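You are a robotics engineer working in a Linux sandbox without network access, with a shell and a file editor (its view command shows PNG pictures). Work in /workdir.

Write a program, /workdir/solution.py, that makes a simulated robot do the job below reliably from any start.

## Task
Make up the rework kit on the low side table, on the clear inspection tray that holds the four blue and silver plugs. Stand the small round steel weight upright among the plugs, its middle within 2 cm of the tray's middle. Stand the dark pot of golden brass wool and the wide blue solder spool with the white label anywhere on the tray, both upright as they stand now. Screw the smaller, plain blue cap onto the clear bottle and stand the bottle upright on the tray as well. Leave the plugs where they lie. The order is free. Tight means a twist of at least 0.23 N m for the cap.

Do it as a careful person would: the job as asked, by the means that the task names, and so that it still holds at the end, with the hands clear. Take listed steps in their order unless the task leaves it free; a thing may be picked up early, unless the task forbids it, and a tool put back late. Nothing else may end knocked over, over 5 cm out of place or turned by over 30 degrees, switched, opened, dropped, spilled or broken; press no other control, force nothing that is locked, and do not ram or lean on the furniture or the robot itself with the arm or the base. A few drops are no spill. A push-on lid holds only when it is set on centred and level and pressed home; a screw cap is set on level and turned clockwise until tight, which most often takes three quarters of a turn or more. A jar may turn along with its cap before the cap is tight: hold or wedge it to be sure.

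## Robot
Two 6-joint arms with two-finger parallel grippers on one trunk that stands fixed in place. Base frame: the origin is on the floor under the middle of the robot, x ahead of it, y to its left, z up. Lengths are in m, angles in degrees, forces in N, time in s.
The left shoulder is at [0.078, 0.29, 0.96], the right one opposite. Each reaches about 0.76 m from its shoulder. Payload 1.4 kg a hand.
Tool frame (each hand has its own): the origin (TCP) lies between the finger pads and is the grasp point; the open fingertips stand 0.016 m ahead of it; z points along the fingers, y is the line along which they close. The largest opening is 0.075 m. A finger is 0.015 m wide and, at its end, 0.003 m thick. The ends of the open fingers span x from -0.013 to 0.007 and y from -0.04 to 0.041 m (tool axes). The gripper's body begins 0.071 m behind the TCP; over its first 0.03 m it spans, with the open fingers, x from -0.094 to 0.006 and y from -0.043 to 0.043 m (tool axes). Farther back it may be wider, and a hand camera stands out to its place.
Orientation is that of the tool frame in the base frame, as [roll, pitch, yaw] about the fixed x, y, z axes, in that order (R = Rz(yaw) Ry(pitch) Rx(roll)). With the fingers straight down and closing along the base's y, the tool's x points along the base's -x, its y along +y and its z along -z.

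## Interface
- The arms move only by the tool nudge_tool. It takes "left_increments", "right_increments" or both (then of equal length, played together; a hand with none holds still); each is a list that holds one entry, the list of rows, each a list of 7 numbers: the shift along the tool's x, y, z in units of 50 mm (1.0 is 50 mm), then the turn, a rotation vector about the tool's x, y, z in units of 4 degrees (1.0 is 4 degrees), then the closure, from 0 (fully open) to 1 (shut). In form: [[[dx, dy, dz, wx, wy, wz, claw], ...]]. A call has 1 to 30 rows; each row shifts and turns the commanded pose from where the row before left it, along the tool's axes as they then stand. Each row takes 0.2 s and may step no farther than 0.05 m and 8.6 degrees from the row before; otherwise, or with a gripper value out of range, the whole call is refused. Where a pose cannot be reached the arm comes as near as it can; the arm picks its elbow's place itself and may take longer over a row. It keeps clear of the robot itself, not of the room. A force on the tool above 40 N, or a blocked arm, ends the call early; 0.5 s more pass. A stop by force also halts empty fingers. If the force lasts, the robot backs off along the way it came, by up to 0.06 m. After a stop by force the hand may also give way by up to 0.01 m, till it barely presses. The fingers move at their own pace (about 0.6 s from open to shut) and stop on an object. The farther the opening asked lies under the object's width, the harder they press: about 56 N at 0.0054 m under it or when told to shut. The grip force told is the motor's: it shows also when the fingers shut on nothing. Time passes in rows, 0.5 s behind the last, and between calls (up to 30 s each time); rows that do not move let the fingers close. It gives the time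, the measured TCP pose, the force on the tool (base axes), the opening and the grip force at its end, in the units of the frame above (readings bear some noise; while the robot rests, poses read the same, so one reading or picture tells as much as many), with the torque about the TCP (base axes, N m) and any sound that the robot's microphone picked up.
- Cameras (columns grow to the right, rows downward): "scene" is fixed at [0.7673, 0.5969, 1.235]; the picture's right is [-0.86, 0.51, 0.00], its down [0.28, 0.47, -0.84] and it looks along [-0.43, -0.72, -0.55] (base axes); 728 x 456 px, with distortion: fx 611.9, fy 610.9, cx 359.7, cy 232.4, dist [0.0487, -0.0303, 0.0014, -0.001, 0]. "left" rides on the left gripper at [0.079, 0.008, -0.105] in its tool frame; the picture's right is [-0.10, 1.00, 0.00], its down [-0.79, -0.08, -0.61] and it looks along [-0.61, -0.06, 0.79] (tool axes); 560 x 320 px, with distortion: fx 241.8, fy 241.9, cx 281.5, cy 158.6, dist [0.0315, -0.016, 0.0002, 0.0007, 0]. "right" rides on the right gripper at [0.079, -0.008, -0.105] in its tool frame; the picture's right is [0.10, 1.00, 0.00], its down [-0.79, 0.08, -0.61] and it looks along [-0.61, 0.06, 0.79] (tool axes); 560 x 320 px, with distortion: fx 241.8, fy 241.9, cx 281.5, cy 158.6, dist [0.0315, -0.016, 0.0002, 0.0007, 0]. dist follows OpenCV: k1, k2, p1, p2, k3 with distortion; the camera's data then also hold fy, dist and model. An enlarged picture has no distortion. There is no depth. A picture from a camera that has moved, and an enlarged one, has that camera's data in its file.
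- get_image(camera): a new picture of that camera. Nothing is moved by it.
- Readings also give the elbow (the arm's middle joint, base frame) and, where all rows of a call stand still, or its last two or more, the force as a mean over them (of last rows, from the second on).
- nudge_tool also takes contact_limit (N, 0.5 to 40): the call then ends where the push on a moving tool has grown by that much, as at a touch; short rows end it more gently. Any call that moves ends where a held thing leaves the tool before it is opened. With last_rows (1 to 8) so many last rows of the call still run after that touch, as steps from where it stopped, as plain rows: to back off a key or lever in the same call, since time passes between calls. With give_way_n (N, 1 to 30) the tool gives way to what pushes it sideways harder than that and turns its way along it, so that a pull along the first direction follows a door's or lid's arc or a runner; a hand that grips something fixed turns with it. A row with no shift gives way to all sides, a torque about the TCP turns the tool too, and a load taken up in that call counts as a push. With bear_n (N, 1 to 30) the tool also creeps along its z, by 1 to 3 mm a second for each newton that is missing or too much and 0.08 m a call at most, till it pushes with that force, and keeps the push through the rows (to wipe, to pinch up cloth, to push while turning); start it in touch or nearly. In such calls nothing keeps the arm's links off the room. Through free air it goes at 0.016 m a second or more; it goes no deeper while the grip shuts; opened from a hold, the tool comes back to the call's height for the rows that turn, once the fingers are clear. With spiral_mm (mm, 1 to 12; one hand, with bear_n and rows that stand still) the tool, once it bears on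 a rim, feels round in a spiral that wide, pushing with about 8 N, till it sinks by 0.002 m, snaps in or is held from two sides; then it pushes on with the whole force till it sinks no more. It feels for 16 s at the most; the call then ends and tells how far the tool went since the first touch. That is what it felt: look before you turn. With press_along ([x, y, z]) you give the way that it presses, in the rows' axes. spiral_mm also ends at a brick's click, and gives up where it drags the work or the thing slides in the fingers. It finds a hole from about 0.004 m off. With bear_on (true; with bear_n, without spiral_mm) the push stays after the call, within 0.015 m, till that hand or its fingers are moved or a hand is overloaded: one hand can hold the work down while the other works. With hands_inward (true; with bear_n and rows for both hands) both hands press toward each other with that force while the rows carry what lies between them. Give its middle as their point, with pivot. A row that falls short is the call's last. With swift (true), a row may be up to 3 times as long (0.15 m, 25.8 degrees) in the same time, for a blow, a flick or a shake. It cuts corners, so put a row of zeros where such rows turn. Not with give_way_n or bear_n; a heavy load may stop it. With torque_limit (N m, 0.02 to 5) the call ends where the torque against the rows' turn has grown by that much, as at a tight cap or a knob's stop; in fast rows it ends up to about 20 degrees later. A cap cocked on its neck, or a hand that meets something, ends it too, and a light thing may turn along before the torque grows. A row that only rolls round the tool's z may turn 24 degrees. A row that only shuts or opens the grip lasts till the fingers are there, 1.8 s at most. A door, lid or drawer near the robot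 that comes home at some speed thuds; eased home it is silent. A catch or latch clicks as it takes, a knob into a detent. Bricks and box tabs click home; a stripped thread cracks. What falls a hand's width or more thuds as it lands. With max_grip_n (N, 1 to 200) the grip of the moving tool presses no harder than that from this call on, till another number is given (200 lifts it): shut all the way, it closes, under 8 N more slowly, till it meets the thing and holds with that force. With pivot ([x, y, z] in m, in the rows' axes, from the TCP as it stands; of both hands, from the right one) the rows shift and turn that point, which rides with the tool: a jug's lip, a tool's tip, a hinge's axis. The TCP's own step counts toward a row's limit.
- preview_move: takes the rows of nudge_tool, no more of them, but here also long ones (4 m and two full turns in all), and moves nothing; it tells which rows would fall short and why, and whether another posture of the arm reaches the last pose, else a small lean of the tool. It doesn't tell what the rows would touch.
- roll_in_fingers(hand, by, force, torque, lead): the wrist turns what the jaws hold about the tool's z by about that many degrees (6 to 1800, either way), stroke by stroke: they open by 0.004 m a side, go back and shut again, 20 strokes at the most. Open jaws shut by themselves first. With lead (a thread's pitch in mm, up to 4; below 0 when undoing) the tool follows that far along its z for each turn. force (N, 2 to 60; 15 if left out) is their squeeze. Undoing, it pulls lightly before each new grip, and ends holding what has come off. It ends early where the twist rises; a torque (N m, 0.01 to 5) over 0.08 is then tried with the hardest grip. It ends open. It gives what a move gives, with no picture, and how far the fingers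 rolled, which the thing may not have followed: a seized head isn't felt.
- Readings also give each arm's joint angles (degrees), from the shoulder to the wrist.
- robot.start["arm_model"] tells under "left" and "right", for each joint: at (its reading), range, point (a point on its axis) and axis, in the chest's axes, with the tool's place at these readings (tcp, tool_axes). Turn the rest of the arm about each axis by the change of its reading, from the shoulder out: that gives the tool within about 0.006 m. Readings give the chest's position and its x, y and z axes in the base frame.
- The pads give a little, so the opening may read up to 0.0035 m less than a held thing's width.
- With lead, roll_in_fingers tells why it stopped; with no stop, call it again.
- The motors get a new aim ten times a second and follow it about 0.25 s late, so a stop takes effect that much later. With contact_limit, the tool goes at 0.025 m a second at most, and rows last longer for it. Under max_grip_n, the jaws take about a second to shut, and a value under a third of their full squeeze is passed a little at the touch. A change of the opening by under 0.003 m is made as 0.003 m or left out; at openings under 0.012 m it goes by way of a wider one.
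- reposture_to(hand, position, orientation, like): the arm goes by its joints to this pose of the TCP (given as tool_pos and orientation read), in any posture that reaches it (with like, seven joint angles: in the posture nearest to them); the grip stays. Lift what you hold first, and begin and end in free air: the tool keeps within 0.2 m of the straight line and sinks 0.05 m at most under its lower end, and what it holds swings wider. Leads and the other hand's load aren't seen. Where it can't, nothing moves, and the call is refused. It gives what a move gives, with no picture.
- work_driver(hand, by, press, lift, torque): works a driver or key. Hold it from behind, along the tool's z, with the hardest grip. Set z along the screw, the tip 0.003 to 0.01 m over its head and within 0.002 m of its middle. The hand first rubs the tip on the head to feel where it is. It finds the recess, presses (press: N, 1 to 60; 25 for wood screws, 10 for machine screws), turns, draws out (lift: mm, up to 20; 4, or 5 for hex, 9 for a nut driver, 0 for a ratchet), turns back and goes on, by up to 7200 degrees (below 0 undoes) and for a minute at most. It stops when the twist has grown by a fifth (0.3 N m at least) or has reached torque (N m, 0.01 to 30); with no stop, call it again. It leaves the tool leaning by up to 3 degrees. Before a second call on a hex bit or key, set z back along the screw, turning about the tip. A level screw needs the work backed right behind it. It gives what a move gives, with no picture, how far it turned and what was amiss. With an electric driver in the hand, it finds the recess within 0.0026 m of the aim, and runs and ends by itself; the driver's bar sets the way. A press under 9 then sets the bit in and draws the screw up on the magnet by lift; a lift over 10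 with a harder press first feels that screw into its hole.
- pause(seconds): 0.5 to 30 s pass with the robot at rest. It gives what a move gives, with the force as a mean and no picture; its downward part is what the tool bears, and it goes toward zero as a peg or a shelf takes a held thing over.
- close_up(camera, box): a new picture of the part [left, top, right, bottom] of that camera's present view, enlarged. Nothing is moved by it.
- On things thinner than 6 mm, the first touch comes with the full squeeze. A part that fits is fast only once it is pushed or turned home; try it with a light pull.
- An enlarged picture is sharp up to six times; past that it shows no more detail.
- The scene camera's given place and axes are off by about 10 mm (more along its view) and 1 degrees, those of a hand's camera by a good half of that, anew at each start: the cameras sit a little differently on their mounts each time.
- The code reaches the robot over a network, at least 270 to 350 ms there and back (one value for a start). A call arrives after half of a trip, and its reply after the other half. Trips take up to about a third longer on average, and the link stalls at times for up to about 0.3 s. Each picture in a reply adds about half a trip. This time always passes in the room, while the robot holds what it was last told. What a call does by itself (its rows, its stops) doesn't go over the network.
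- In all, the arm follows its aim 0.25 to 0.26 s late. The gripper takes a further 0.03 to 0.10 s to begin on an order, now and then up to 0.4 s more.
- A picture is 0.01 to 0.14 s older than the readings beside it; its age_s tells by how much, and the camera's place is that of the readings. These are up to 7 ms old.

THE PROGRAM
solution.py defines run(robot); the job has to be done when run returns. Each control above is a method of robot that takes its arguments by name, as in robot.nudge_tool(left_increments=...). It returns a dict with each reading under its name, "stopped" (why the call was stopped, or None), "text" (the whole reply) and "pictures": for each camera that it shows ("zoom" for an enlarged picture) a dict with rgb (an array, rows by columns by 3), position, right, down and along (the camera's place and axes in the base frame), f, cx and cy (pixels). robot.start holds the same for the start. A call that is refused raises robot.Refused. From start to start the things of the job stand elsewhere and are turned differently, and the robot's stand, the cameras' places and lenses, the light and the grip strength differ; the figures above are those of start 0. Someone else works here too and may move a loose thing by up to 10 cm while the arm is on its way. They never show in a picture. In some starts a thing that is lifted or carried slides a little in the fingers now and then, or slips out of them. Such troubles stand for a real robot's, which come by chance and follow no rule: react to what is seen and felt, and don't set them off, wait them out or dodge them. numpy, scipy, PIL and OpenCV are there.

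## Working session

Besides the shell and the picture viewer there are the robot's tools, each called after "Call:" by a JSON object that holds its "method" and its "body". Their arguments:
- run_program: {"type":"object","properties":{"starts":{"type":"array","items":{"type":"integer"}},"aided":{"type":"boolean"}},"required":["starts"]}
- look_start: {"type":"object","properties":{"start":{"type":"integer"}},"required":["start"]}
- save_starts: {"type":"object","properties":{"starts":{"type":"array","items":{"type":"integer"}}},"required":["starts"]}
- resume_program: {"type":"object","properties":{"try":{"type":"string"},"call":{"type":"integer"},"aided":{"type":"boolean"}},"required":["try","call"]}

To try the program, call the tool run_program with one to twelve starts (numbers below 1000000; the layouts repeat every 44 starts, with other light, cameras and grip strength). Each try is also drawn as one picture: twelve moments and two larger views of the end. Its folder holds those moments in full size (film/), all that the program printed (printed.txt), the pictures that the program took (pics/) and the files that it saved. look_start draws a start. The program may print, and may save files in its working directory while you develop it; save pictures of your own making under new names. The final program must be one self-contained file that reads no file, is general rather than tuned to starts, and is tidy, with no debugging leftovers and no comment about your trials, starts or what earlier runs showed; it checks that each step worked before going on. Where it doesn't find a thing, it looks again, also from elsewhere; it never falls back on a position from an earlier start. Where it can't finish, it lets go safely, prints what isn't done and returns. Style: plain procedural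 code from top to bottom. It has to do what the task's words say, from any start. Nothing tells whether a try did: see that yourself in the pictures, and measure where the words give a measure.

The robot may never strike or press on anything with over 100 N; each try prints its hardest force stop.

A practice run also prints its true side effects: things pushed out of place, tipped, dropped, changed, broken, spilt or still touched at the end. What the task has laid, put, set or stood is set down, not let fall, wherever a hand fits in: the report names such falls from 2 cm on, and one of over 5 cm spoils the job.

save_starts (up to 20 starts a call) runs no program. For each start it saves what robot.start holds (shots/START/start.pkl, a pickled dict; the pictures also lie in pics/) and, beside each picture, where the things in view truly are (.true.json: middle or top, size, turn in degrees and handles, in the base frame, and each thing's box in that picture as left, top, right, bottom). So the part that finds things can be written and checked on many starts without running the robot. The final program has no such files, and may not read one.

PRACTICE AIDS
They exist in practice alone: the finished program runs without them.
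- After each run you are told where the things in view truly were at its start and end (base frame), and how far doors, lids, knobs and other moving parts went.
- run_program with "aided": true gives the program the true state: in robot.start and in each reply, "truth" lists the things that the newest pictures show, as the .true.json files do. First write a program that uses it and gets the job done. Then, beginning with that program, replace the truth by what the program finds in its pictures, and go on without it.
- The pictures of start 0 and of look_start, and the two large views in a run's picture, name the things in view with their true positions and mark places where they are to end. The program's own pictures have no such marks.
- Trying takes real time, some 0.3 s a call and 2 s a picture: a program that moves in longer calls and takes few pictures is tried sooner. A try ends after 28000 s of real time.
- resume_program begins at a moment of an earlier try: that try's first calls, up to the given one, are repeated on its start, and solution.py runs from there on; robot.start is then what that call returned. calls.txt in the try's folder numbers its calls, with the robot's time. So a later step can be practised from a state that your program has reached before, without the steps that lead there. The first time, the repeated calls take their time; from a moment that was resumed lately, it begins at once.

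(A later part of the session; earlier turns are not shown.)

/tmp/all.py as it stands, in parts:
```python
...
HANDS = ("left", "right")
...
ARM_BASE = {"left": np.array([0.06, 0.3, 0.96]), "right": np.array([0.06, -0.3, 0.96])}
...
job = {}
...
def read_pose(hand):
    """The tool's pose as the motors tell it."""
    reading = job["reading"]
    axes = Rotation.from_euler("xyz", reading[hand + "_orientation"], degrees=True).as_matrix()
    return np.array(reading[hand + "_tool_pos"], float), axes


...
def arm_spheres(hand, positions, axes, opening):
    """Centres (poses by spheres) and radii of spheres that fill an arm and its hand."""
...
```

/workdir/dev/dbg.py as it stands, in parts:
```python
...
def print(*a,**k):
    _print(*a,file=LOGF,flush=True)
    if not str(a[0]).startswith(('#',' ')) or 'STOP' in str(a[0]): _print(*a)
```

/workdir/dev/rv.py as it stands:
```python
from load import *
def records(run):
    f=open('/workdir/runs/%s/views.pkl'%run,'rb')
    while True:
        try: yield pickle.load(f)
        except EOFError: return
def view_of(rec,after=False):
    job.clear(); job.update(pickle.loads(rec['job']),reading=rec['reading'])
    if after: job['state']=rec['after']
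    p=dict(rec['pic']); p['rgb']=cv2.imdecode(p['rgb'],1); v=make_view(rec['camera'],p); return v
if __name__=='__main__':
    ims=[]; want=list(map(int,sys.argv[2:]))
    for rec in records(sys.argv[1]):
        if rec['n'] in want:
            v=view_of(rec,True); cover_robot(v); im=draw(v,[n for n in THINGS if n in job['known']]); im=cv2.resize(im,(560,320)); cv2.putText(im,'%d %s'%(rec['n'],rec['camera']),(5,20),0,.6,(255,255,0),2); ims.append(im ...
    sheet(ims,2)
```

```bash
cd /workdir/dev && python - <<'P'
from rv import *
import glob
for run in ['028_start15','028_start4','028_start16','028_start30','023_start19','023_start32','023_start30','023_start6','023_start16']:
    last=None; best={}
    for rec in records(run):
        r=rec['reading']; job.clear(); job.update(pickle.loads(rec['job']),reading=r)
        for h in HANDS:
            p,R=read_pose(h); c,rad=arm_spheres(h,p[None],R[None],r[h+'_grip_width']); c=c[0][:79]; rad=rad[:79]
            d=np.linalg.norm((c-ARM_BASE[h])[:,:2],axis=1)-rad; i=d.argmin()
            ev=[v for k,v in r.items() if 'reach' in k and k.startswith(h) and 'body' in v]
            z=(c[:,2]-rad)[c[:,0]-rad<.17]
            row='%s %d %s d %.0f s%d at %s J %s lowz %s'%(run,rec['n'],h,d.min()*1e3,i,c[i].round(3),r[h+'_joint angles'],z.min().round(3) if len(z) else None)
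            if ev and tuple(p.round(2))!=last: print('EV',row); last=tuple(p.round(2))
            if not ev and d.min()<best.get(h,(9,))[0]: best[h]=(d.min(),row)
    for h in best: print('  ok',best[h][1])
P
```

```text
EV 028_start15 7 right d 76 s75 at [ 0.13 -0.26  0.96] J [23.6, -29.7, 0.0, 145.0, 34.2, 93.9, 11.4] lowz 0.949
  ok 028_start15 205 left d 103 s24 at [0.17 0.35 0.96] J [-30.1, -22.1, 0.0, 138.6, 64.7, 63.0, -91.6] lowz 0.928
  ok 028_start15 86 right d 70 s76 at [ 0.13 -0.27  0.97] J [14.0, -31.7, 0.0, 144.6, 36.0, 86.2, -2.0] lowz 0.954
EV 028_start4 7 right d 60 s75 at [ 0.11 -0.26  0.99] J [35.2, -31.1, 0.0, 139.9, 44.9, 94.0, 7.3] lowz 0.978
EV 028_start4 84 right d 37 s75 at [ 0.1  -0.28  1.01] J [30.6, -41.5, 0.0, 137.4, 52.2, 91.4, 3.0] lowz 0.997
  ok 028_start4 247 left d 106 s24 at [0.18 0.32 0.96] J [-26.5, -30.3, 0.0, 143.6, 54.5, 62.8, -69.3] lowz 0.949
  ok 028_start4 102 right d 36 s75 at [ 0.1  -0.28  1.01] J [30.5, -41.5, 0.0, 137.6, 52.2, 91.4, 2.9] lowz 0.997
EV 028_start16 7 right d 64 s75 at [ 0.13 -0.28  0.99] J [20.7, -32.1, 0.0, 141.2, 42.0, 89.4, 1.8] lowz 0.972
  ok 028_start16 55 left d 104 s24 at [0.17 0.33 0.97] J [-28.5, -26.9, 0.0, 140.8, 59.3, 61.7, -76.2] lowz 0.944
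  ok 028_start16 55 right d 67 s78 at [ 0.12 -0.35  0.96] J [-9.3, -38.2, 0.0, 147.1, 49.4, 70.1, -37.8] lowz 0.952
EV 028_start30 7 right d 48 s76 at [ 0.11 -0.32  0.97] J [9.8, -38.2, 0.0, 147.4, 43.7, 82.1, -19.9] lowz 0.955
  ok 028_start30 27 left d 106 s24 at [0.17 0.33 0.97] J [-29.3, -25.6, 0.0, 139.2, 61.2, 60.2, -79.1] lowz 0.949
  ok 028_start30 154 right d 58 s76 at [ 0.1  -0.35  0.97] J [-6.4, -38.5, 0.0, 146.6, 47.7, 77.1, -29.7] lowz 0.959
EV 023_start19 7 right d 58 s76 at [ 0.13 -0.3   0.96] J [11.2, -33.1, 0.0, 146.6, 38.5, 84.8, -13.9] lowz 0.95
EV 023_start19 80 right d 38 s76 at [ 0.1  -0.32  0.98] J [10.3, -40.6, 0.0, 146.2, 49.5, 81.1, -20.8] lowz 0.95
  ok 023_start19 42 left d 106 s24 at [0.17 0.33 0.97] J [-28.1, -28.4, 0.0, 141.3, 57.6, 62.8, -71.8] lowz 0.945
  ok 023_start19 75 right d 38 s76 at [ 0.1  -0.32  0.98] J [10.3, -40.6, 0.0, 146.2, 49.5, 81.1, -20.8] lowz 0.95
EV 023_start32 7 right d 65 s75 at [ 0.13 -0.3   0.99] J [6.2, -33.5, 0.0, 141.4, 40.9, 93.3, 3.0] lowz 0.971
  ok 023_start32 41 left d 108 s24 at [0.17 0.34 0.97] J [-29.4, -24.0, 0.0, 139.0, 62.0, 61.1, -87.6] lowz 0.943
  ok 023_start32 112 right d 51 s76 at [ 0.1  -0.34  0.97] J [-5.2, -40.9, 0.0, 148.0, 45.0, 78.9, -24.8] lowz 0.954
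EV 023_start30 7 right d 47 s76 at [ 0.11 -0.32  0.97] J [9.6, -38.5, 0.0, 147.5, 43.8, 81.9, -19.8] lowz 0.955
EV 023_start30 108 right d 72 s75 at [ 0.14 -0.29  0.95] J [15.6, -32.5, 0.0, 149.0, 29.5, 94.0, 2.8] lowz 0.935
EV 023_start30 343 right d 63 s76 at [ 0.13 -0.28  0.98] J [14.2, -26.7, 0.0, 141.0, 43.2, 91.3, -2.6] lowz 0.967
  ok 023_start30 40 left d 106 s24 at [0.17 0.33 0.97] J [-29.0, -25.5, 0.0, 139.0, 61.4, 60.2, -78.9] lowz 0.95
  ok 023_start30 345 right d 62 s76 at [ 0.13 -0.28  0.98] J [14.2, -26.8, 0.0, 141.1, 43.2, 91.3, -2.6] lowz 0.967
  ok 023_start6 7 left d 108 s24 at [0.18 0.33 0.97] J [-28.7, -25.8, 0.0, 139.6, 60.3, 59.3, -79.9] lowz 0.947
  ok 023_start6 7 right d 105 s52 at [ 0.17 -0.33  0.97] J [-27.6, -29.5, 0.0, 142.5, 55.8, 63.9, -66.7] lowz 0.943
EV 023_start16 7 right d 65 s75 at [ 0.13 -0.28  0.99] J [20.7, -31.6, 0.0, 140.9, 41.9, 89.4, 1.8] lowz 0.972
EV 023_start16 34 right d 64 s75 at [ 0.13 -0.28  0.99] J [19.8, -31.8, 0.0, 141.2, 41.9, 89.0, 0.8] lowz 0.971
  ok 023_start16 104 left d 105 s24 at [0.17 0.33 0.97] J [-27.3, -26.2, 0.0, 139.4, 61.2, 62.8, -80.5] lowz 0.947
  ok 023_start16 72 right d 63 s75 at [ 0.13 -0.28  0.98] J [19.6, -31.9, 0.0, 141.5, 42.0, 89.0, 0.7] lowz 0.97
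```

```bash
cd /workdir && ls && wc -l src/*.py && cat src/a_head.py && cat src/c_body.py
```

```text
bak
dev
pics
runs
shots
solution.py
src
start0
summ.py
summ2.py
  284 src/a_head.py
  407 src/b_vision.py
  134 src/c_body.py
  325 src/d_plan.py
  125 src/e_move.py
  255 src/f_look.py
  185 src/g_act.py
  135 src/h_cap.py
   89 src/z_run.py
 1939 total
"""Makes up the rework kit on the inspection tray."""
import itertools

import cv2
import numpy as np
from scipy.spatial.transform import Rotation

# ----------------------------------------------------------------------------------------------
# Dimensions (metres and degrees)
# ----------------------------------------------------------------------------------------------
UP = np.array([0.0, 0.0, 1.0])
HANDS = ("left", "right")
CAMERAS = ("scene", *HANDS)
ARM_BASE = {"left": np.array([0.06, 0.3, 0.96]), "right": np.array([0.06, -0.3, 0.96])}
SHOULDER_OUT, UPPER_ARM, FOREARM, WRIST_LINK, ELBOW_BEND = 0.02, 0.264, 0.2522, 0.074, 13.75
WRIST_TO_TCP = np.array([0.0435, 0.0, 0.1666])
CAMERA_ON_TOOL = np.array([0.079, 0.0, -0.105])
FULL_OPENING = 0.075

TABLE_TOP = 0.66
TRAY_HALF = np.array([0.151, 0.106])
TRAY_FLOOR, TRAY_CROSS, TRAY_RIBS, TRAY_RIM, PLUG_TOP = 0.004, 0.01, 0.013, 0.016, 0.024
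QUADRANTS = np.array([(a, b) for a in (-1, 1) for b in (-1, 1)])
PLUG_PLACES, BAYS = QUADRANTS * [0.04, 0.055], QUADRANTS * [0.098, 0.0515]

# The boxes that the tray and its plugs are made of: x and y of the middle, half sizes, top, and margin to keep.
TRAY_PARTS = [(0, 0, *TRAY_HALF, TRAY_FLOOR, 0.002),
              (0, 0, TRAY_HALF[0], 0.002, TRAY_RIBS, 0.002), (0, 0, 0.002, TRAY_HALF[1], TRAY_RIBS, 0.002),
              *[(0, s * (TRAY_HALF[1] - 0.0025), TRAY_HALF[0], 0.0025, TRAY_RIM, 0.003) for s in (-1, 1)],
              *[(s * (TRAY_HALF[0] - 0.0025), 0, 0.0025, TRAY_HALF[1], TRAY_RIM, 0.003) for s in (-1, 1)],
              *[(x, y, 0.0095, 0.025, PLUG_TOP, 0.005) for x, y in PLUG_PLACES]]

# The inspection machine, from the floor under its drawer's knob; x points into it. Its reel and
# its stiff tape hang over the side table.
KNOB_HEIGHT, CABINET_TOP, CABINET_HALF, TAPE_HALF = 0.652, 0.727, 0.307, 0.012
REEL = np.array([-0.428, 0.118, 1.175])
END_PLATE = np.array([(-0.105, 0.064, 0.855), (-0.01, 0.064, 0.876)])
TAPE = np.array([(-0.428, 0.127, 1.067), (-0.374, 0.126, 1.008), (-0.312, 0.117, 0.956), (-0.232, 0.099, 0.92),
                 (-0.127, 0.08, 0.882), (-0.041, 0.063, 0.876), (0.1, 0.055, 0.874)])

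# Each round thing is a stack of drums: radius, bottom, top.
DRUMS = {
    "cap": [(0.0235, 0.0, 0.026)],
    "spool": [(0.0338, 0.037, 0.04), (0.0338, 0.0, 0.003), (0.029, 0.003, 0.037)],
    "pot": [(0.0275, 0.0, 0.025), (0.02, 0.025, 0.036)],
    "weight": [(0.0158, 0.0, 0.027), (0.0096, 0.036, 0.043), (0.005, 0.027, 0.036)],
    "bottle": [(0.0343, 0.0, 0.09), (0.018, 0.113, 0.136), (0.029, 0.09, 0.113)],
    "capped bottle": [(0.0343, 0.0, 0.09), (0.0235, 0.118, 0.144), (0.029, 0.09, 0.113)],
}
THINGS = list(DRUMS) + ["tray"]

# Picture planes, and the drums whose outline shows in them: drum, plane, contrast (0: either way).
GREY, BLUE, GOLD = 0, 1, 2
OUTLINES = {
    "cap": [(0, BLUE, 1)],
    "spool": [(0, BLUE, 1), (1, BLUE, 1)],
    "pot": [(0, GREY, -1)],
    "weight": [(0, GREY, 0), (1, GREY, 0)],
    "bottle": [(0, GREY, 0)],
    "capped bottle": [(0, GREY, 0), (1, BLUE, 1)],
}
# An outline's score in one picture that chance alone may give, and the evidence that makes a find.
CHANCE = {"cap": 0.5, "spool": 0.48, "pot": 0.55, "weight": 0.26, "bottle": 0.26, "capped bottle": 0.42,
          "tray": 0.3, "machine": 0.25}
FOUND = 0.35

# All that the program knows: the robot, its last readings, the estimate and its covariance, ...
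job = {}


# ----------------------------------------------------------------------------------------------
# Geometry of the arms
# ----------------------------------------------------------------------------------------------
def turn(vector):
    return Rotation.from_rotvec(vector).as_matrix()


def turn_vector(matrix):
    return Rotation.from_matrix(matrix).as_rotvec()


def level(angle):
    """The level unit vector(s) at this angle (radians) from the x axis."""
    return np.stack([np.cos(angle), np.sin(angle), np.zeros_like(angle, dtype=float)], -1)


def unit(vector):
    return vector / (np.linalg.norm(vector, axis=-1, keepdims=True) + 1e-12)


def tool_axes(heading, tilt):
    """Fingers leaning from straight down toward the heading, closing along a level line."""
    ahead, lean = level(np.radians(heading)), np.radians(np.asarray(tilt, float))[..., None]
    z = ahead * np.sin(lean) - UP * np.cos(lean)
    y = np.cross(UP, ahead)
    return np.stack([np.cross(y, z), y, z], -1)


def pose_of(way):
    """A way is a tool pose with level jaws, as x, y, z, heading and tilt."""
    return way[..., :3], tool_axes(way[..., 3], way[..., 4])


def way_of(position, axes):
    ahead = np.cross(axes[:, 1], UP)
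    return np.r_[position, np.degrees([np.arctan2(ahead[1], ahead[0]), np.arctan2(axes[:, 2] @ ahead, -axes[2, 2])])]


def shifted(ways, lift, back=0.0):
    """Ways raised, and drawn back against their heading."""
    shifts = np.asarray(lift)[..., None] * UP - np.asarray(back)[..., None] * level(np.radians(ways[..., 3]))
    return np.concatenate([ways[..., :3] + shifts, ways[..., 3:]], -1)


def bearing(hand, points):
    offset = points[..., :3] - ARM_BASE[hand]
    return np.degrees(np.arctan2(offset[..., 1], offset[..., 0]))


def other_hand(hand):
    return HANDS[1 - HANDS.index(hand)]


def posture(hand, position, axes):
    """Inverse kinematics for one pose or many: joint angles, joint places and joint axes."""
    wrist = position - axes @ WRIST_TO_TCP
    base = ARM_BASE[hand] + 0 * wrist
    swing = np.arctan2((wrist - base)[..., 1], (wrist - base)[..., 0])
    out, across, z = level(swing), level(swing + np.pi / 2), axes[..., 2] + 0 * wrist
    side = (z * across).sum(-1)
    link = unit(z - side[..., None] * across)
    shoulder, fourth = base + SHOULDER_OUT * out, wrist - WRIST_LINK * link
    far, high = ((fourth - shoulder) * out).sum(-1), (fourth - shoulder)[..., 2]
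    cosine = (far ** 2 + high ** 2 - UPPER_ARM ** 2 - FOREARM ** 2) / (2 * UPPER_ARM * FOREARM)
    bend = np.arccos(np.clip(cosine, -1, 1))
    lift = np.arctan2(far, high) - np.arctan2(FOREARM * np.sin(bend), UPPER_ARM + FOREARM * np.cos(bend))
    elbow = shoulder + UPPER_ARM * (np.sin(lift)[..., None] * out + np.cos(lift)[..., None] * UP)
    pitch = np.arctan2((link * out).sum(-1), link[..., 2]) % (2 * np.pi)
    fifth = np.cross(across, link)
    roll = np.arctan2((axes[..., 0] * np.cross(z, fifth)).sum(-1), (axes[..., 0] * fifth).sum(-1))
    bend = bend + np.radians(ELBOW_BEND)
    angles = np.degrees(np.stack([swing, lift, bend, pitch - lift - bend, -np.arcsin(side), roll], -1))
    places = np.stack([base, shoulder, elbow, fourth, wrist, wrist], -2)
    directions = np.stack([UP + 0 * wrist, across, across, across, fifth, z], -2)
    return angles, places, directions


def read_pose(hand):
    """The tool's pose as the motors tell it."""
    reading = job["reading"]
    axes = Rotation.from_euler("xyz", reading[hand + "_orientation"], degrees=True).as_matrix()
    return np.array(reading[hand + "_tool_pos"], float), axes


# ----------------------------------------------------------------------------------------------
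# The estimate: errors of the arms and cameras, and the poses of the things, with one covariance
# ----------------------------------------------------------------------------------------------
SPREADS = {"scene": [0.012] * 3 + [0.02] * 3}
for _hand in HANDS:
    SPREADS[_hand + " joints"] = np.radians([1.0, 2.0, 2.0, 3.0, 3.0, 4.0])
    SPREADS[_hand + " play"] = np.radians([0.15, 0.12, 0.15, 0.25, 0.25, 0.25])
    SPREADS[_hand + " sag"] = np.radians([1.0, 1.0, 1.0])
    SPREADS[_hand + " mount"] = [0.005] * 3 + [0.009] * 3
for _name in THINGS:
    SPREADS[_name] = [0.03, 0.03, 0.0003, 0.002, 0.002, 0.1 if _name == "tray" else 0.002]
_ends = np.cumsum([len(spread) for spread in SPREADS.values()])
SLOT = {key: slice(end - len(SPREADS[key]), end) for key, end in zip(SPREADS, _ends)}
STATE_SIZE = _ends[-1]
USUAL_SAG = np.radians([0.7, 0.5, 2.0])


def reset_estimate():
    job.update(state=np.zeros(STATE_SIZE), axes={}, known=set(), held={}, lost={}, fallen=set(), imagined={})
    job["cover"] = np.diag(np.concatenate(list(SPREADS.values())) ** 2)
    for hand in HANDS:
        job["state"][SLOT[hand + " sag"]] = USUAL_SAG


def loosen(key, spread):
    """Forgets how this part of the estimate hangs on the others, and gives it a new spread."""
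    job["cover"][SLOT[key], :] = 0
    job["cover"][:, SLOT[key]] = 0
    job["cover"][SLOT[key], SLOT[key]] = np.diag(np.square(spread))


def widen(key, spread):
    job["cover"][SLOT[key], SLOT[key]] += np.diag(np.square(spread))


def frame_of(name):
    """The frame in which a thing's pose is kept: the tool's while it is held, else the base's."""
    return true_pose(job["held"][name]) if name in job["held"] else (np.zeros(3), np.eye(3))


def put(name, position, axes=np.eye(3), spread=None):
    """Enters a thing into the estimate at this pose of its foot."""
    origin, frame = frame_of(name)
    job["state"][SLOT[name]] = np.r_[(position - origin) @ frame, np.zeros(3)]
    job["axes"][name] = frame.T @ axes
    loosen(name, SPREADS[name] if spread is None else spread)
    job["known"].add(name)
    job["lost"].pop(name, None)


def own_pose(name):
    state = job["state"][SLOT[name]]
    return state[:3].copy(), turn(state[3:]) @ job["axes"][name]


def place_of(name):
    origin, frame = frame_of(name)
    return origin + frame @ own_pose(name)[0]


def axes_of(name):
    return frame_of(name)[1] @ own_pose(name)[1]


def lean_of(name):
    return np.degrees(np.arccos(min(axes_of(name)[2, 2], 1.0)))


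def standing():
    return [name for name in THINGS if name in job["known"] and name not in job["held"]]


def load_of(hand):
    return [name for name, holder in job["held"].items() if holder == hand]


def arm_error(hand, position, axes):
    """The rigid motion (turn, shift) from a read pose to the true one, and its derivatives."""
    state = job["state"]
    _, places, directions = posture(hand, position, axes)
    hand_mass, arm_mass = position - axes @ [0.04, 0, 0.15], (places[2] + places[3]) / 2
    load = np.array([(1.2 * (hand_mass - places[j]) + 1.5 * (j < 3) * (arm_mass - places[j]))
                     @ np.cross(directions[j], UP) for j in (1, 2, 3)])
    errors = state[SLOT[hand + " joints"]] + state[SLOT[hand + " play"]]
    errors[1:4] += state[SLOT[hand + " sag"]] * load
    spin, shift, twists = np.eye(3), np.zeros(3), np.zeros((6, 6))
    for j in range(6):
        place, direction = spin @ places[j] + shift, spin @ directions[j]
        twists[:, j] = np.r_[np.cross(place, direction), direction]
        step = turn(direction * errors[j])
        spin, shift = step @ spin, step @ (shift - place) + place
    slopes = np.zeros((6, STATE_SIZE))
    slopes[:, SLOT[hand + " joints"]] = slopes[:, SLOT[hand + " play"]] = twists
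    slopes[:, SLOT[hand + " sag"]] = twists[:, 1:4] * load
    return spin, shift, slopes


def true_pose(hand):
    position, axes = read_pose(hand)
    spin, shift, _ = arm_error(hand, position, axes)
    return spin @ position + shift, spin @ axes


def motor_pose(hand, position, axes):
    """The pose that the motors have to read for the tool to be truly at this one."""
    read = position, axes
    for _ in range(4):
        spin, shift, _ = arm_error(hand, *read)
        read = spin.T @ (position - shift), spin.T @ axes
    return read


def camera_pose(view):
    """A view's true place and axes, and the derivatives of its twist by the estimate."""
    state, camera = job["state"], view["camera"]
    if np.array_equal(state, view.get("posed by")):
        return view["pose"]
    if camera == "scene":
        key, frame = "scene", np.eye(3)
        spin, shift, slopes = np.eye(3), np.zeros(3), np.zeros((6, STATE_SIZE))
    else:
        key, frame = camera + " mount", view["tool"][1]
        spin, shift, slopes = arm_error(camera, *view["tool"])
    error = state[SLOT[key]]
    eye = spin @ (view["place"] + frame @ error[:3]) + shift
    axes = spin @ turn(frame @ error[3:]) @ view["axes"]
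    frame = spin @ frame
    slopes[:, SLOT[key]] = np.block([[frame, np.cross(eye, frame.T).T], [np.zeros((3, 3)), frame]])
    view["posed by"], view["pose"] = state.copy(), (eye, axes, slopes)
    return view["pose"]


# ----------------------------------------------------------------------------------------------
# Clearances
# ----------------------------------------------------------------------------------------------
JOINT_RANGES = np.array([[-110, -88, ELBOW_BEND, -88, -88, -118], [110, 118, 175, 88, 88, 118]])
JOINT_MARGINS = np.array([5, 5, 10, 6, 6, 7])
AMPLE_ROOM = 2.5
STRIP_PAD = np.array([0.005, 0.006, 0.003])

# Corners of a finger: x, y outward of its pad, z.
FINGER_CORNERS = [(0.005, 0.0, 0.016), (-0.008, 0.0, 0.016), (-0.014, 0.0, 0.009), (0.005, 0.003, 0.016),
                  (0.006, 0.0, -0.06), (0.006, 0.024, -0.055), (-0.06, 0.0, -0.06), (-0.06, 0.02, -0.06)]


def hand_spheres(opening):
    """Rows of x, y, z and radius that fill the hand, in the tool's frame."""
    rows = []
    for s in (-1, 1):
        for z, back, thick in ((0.014, -0.008, 0.003), (0.005, -0.015, 0.004), (-0.005, -0.022, 0.006),
                               (-0.016, -0.029, 0.009), (-0.03, -0.038, 0.014), (-0.048, -0.05, 0.022)):
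            r = thick / 2
            rows += [(x, s * (opening / 2 + r), z, r) for x in np.linspace(back + r, 0.006 - r, 4)]
        rows += [(x, s * (opening / 2 + 0.012), -0.062, 0.012) for x in (-0.005, -0.03, -0.055, -0.082)]
    rows += [(x, y, -0.08, 0.012) for x in (-0.082, -0.056, -0.03, -0.005) for y in (-0.032, 0.0, 0.032)]
    rows += [(-0.0435, 0.0, z, 0.033) for z in (-0.11, -0.14, -0.17)]
    rows += [(x, 0.0, -0.114, 0.008) for x in (0.0, 0.02, 0.04, 0.06)]
    rows += [(x, y, z, r) for x, z, r in ((0.092, -0.117, 0.008), (0.081, -0.108, 0.012)) for y in (-0.012, 0.012)]
    return np.array(rows)


def arm_spheres(hand, positions, axes, opening):
    """Centres (poses by spheres) and radii of spheres that fill an arm and its hand."""
    _, places, directions = posture(hand, positions, axes)
    shoulder, elbow, fourth, wrist = (places[:, j] for j in (1, 2, 3, 4))
    crook = elbow + 0.045 * np.cross(unit(fourth - elbow), directions[:, 2])
    links = [(shoulder + t * (elbow - shoulder), 0.04) for t in (0.25, 0.5, 0.75, 1.0)]
    links += [(crook + t * (fourth - crook), 0.04) for t in np.linspace(0, 1, 6)]
    links += [((fourth + wrist) / 2, 0.04), (wrist - 0.055 * directions[:, 4], 0.036),
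              ((fourth + wrist) / 2 - 0.04 * directions[:, 4], 0.036)]
    rows = hand_spheres(opening)
    centres = positions[:, None] + rows[:, :3] @ axes.transpose(0, 2, 1)
    return (np.concatenate([centres, np.stack([centre for centre, _ in links], 1)], 1),
            np.r_[rows[:, 3], [radius for _, radius in links]])


def block(low, high, margin, origin=np.zeros(3), axes=np.eye(3), is_round=False):
    """An obstacle: a box, or a cylinder along its z, and the margin to keep from it."""
    low, high = np.array(low, float), np.array(high, float)
    return origin + axes @ (low + high) / 2, axes, (high - low) / 2, margin, is_round


def machine_blocks():
    """The cabinet and all on it, the tape's channel, the reel on its arm, the channel's end plate and the tape."""
    origin, axes = job["machine"]
    blocks = [block(low, high, 0.018, origin, axes) for low, high in (
        ((0.0, -0.32, 0.0), (1.0, 0.32, 0.74)), ((0.04, -0.32, 0.0), (1.0, 0.32, 1.5)),
        ((-0.018, 0.025, 0.838), (0.1, 0.108, 0.88)), ((-0.47, 0.165, 1.13), (0.1, 0.26, 1.45)),
        ((-0.15, 0.165, 0.95), (0.1, 0.26, 1.45)))]
    hub = origin + axes @ REEL, axes @ turn([-np.pi / 2, 0, 0])
    blocks += [block((-r, -r, near), (r, r, 0.045), 0.018, *hub, True) for r, near in ((0.105, -0.02), (0.015, -0.09))]
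    for a, b, half in [(*END_PLATE, 0.042), *((a, b, TAPE_HALF) for a, b in zip(TAPE, TAPE[1:]))]:
        along = unit(b - a)
        across = unit(np.cross(UP, along))
        frame = axes @ np.column_stack([along, across, np.cross(along, across)])
        size = np.array([np.linalg.norm(b - a), half, 0.0])
        blocks.append(block(-size * [0, 1, 0] - STRIP_PAD, size + STRIP_PAD, 0.013, origin + axes @ a, frame))
    return blocks


def obstacles(ignore):
    """The table, the robot's stand, the machine and the things. Unfound things may stand anywhere."""
    floor = TABLE_TOP + max([0.146 if "bottle" in name else 0.06 for name in job["lost"]], default=0)
    blocks = [block((0.2, -1, 0), (1.5, 1, floor), 0.002), block((-0.13, -0.435, 0.79), (0.16, 0.435, 0.86), 0.012),
              block((-0.1, -0.1, 0), (0.11, 0.1, 0.8), 0.012), block((-0.07, -0.035, 0.8), (0.02, 0.035, 1.6), 0.012)]
    poses = {name: (place_of(name), axes_of(name)) for name in standing() if name not in ignore}
    poses.update({name: (foot, np.eye(3)) for name, foot in job["imagined"].items()})
    for name, pose in poses.items():
        if name == "tray":
            blocks += [block((x - a, y - b, 0), (x + a, y + b, top), margin, *pose) for x, y, a, b, top, margin in TRAY_PARTS]
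        else:
            margin = 0.009 if "bottle" in name else 0.006
            blocks += [block((-r, -r, low), (r, r, high), margin, *pose, True) for r, low, high in DRUMS[name]]
    return blocks + machine_blocks()


def load_spheres(name):
    """Spheres, in the tool's frame, that fill a held thing."""
    position, axes = own_pose(name)
    radius, _, top = DRUMS[name][0]
    rows = [(*((radius - 0.004) * n + z * UP), 0.004) for n in level(np.arange(12) * np.pi / 6)
            for z in np.linspace(0.004, top - 0.004, 2 + int(top / 0.04))] + [(0, 0, 0.004, 0.004)]
    return np.array([(*(position + axes @ row[:3]), row[3]) for row in rows])


def sphere_gaps(centres, radii, others, other_radii):
    """The least gap between each pose's spheres and one other set of spheres."""
    gaps, radii = np.full(len(centres), np.inf), radii + np.zeros(centres.shape[:2])
    near = (abs(centres - np.clip(centres, others.min(0), others.max(0))).max(2) < radii + 0.07).any(1)
    centres, radii, others, other_radii = (np.float32(a) for a in (centres[near], radii[near], others, other_radii))
    square = (centres ** 2).sum(-1)[..., None] + (others ** 2).sum(-1) - 2 * centres @ others.T
    gaps[near] = (np.sqrt(np.maximum(square, 0)) - radii[..., None] - other_radii).min((-1, -2))
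    return gaps


def room(hand, ways, opening, ignore=(), extra=0.0, in_transit=False):
    """For each way the tightest clearance, in units of its margin: under 1 it is too tight."""
    if len(ways) > 1 and ways.size > 5 * 600:
        halves = zip(np.array_split(ways, 2), np.array_split(extra + 0 * ways[..., 0], 2))
        return np.concatenate([room(hand, half, opening, ignore, more, in_transit) for half, more in halves])
    positions, axes = pose_of(ways.reshape(-1, 5))
    angles = posture(hand, positions, axes)[0]
    result = (np.minimum(angles - JOINT_RANGES[0], JOINT_RANGES[1] - angles) / JOINT_MARGINS).min(1)
    chosen = np.flatnonzero(result > 0)
    centres, radii = arm_spheres(hand, positions[chosen], axes[chosen], opening)
    for name in load_of(hand) if in_transit else []:
        rows = load_spheres(name)
        centres = np.hstack([centres, positions[chosen, None] + rows[:, :3] @ axes[chosen].transpose(0, 2, 1)])
        radii = np.r_[radii, rows[:, 3]]
    radii = radii + (extra + 0 * ways[..., 0]).reshape(-1, 1)[chosen]
    ratios = np.full(radii.shape, AMPLE_ROOM)
    for middle, frame, half, margin, is_round in obstacles(ignore):
        reach = abs(frame) @ half + AMPLE_ROOM * margin
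        near = abs(centres[..., 2] - middle[2]) < reach[2] + radii
        over = abs((centres[near] - middle) @ frame)
        over = (np.column_stack([np.hypot(over[:, 0], over[:, 1]), over[:, 2]]) - half[1:]) if is_round else over - half
        gaps = np.linalg.norm(np.maximum(over, 0), axis=1) + np.minimum(over.max(1), 0) - radii[near]
        ratios[near] = np.minimum(ratios[near], gaps / margin)
    result[chosen] = np.minimum(result[chosen], ratios.min(1))
    if in_transit:
        position, frame = true_pose(other_hand(hand))
        others, other_radii = arm_spheres(other_hand(hand), position[None], frame[None], FULL_OPENING)
        result[chosen] = np.minimum(result[chosen], sphere_gaps(centres, radii, others[0], other_radii) / 0.008)
    return result.reshape(ways.shape[:-1])
```

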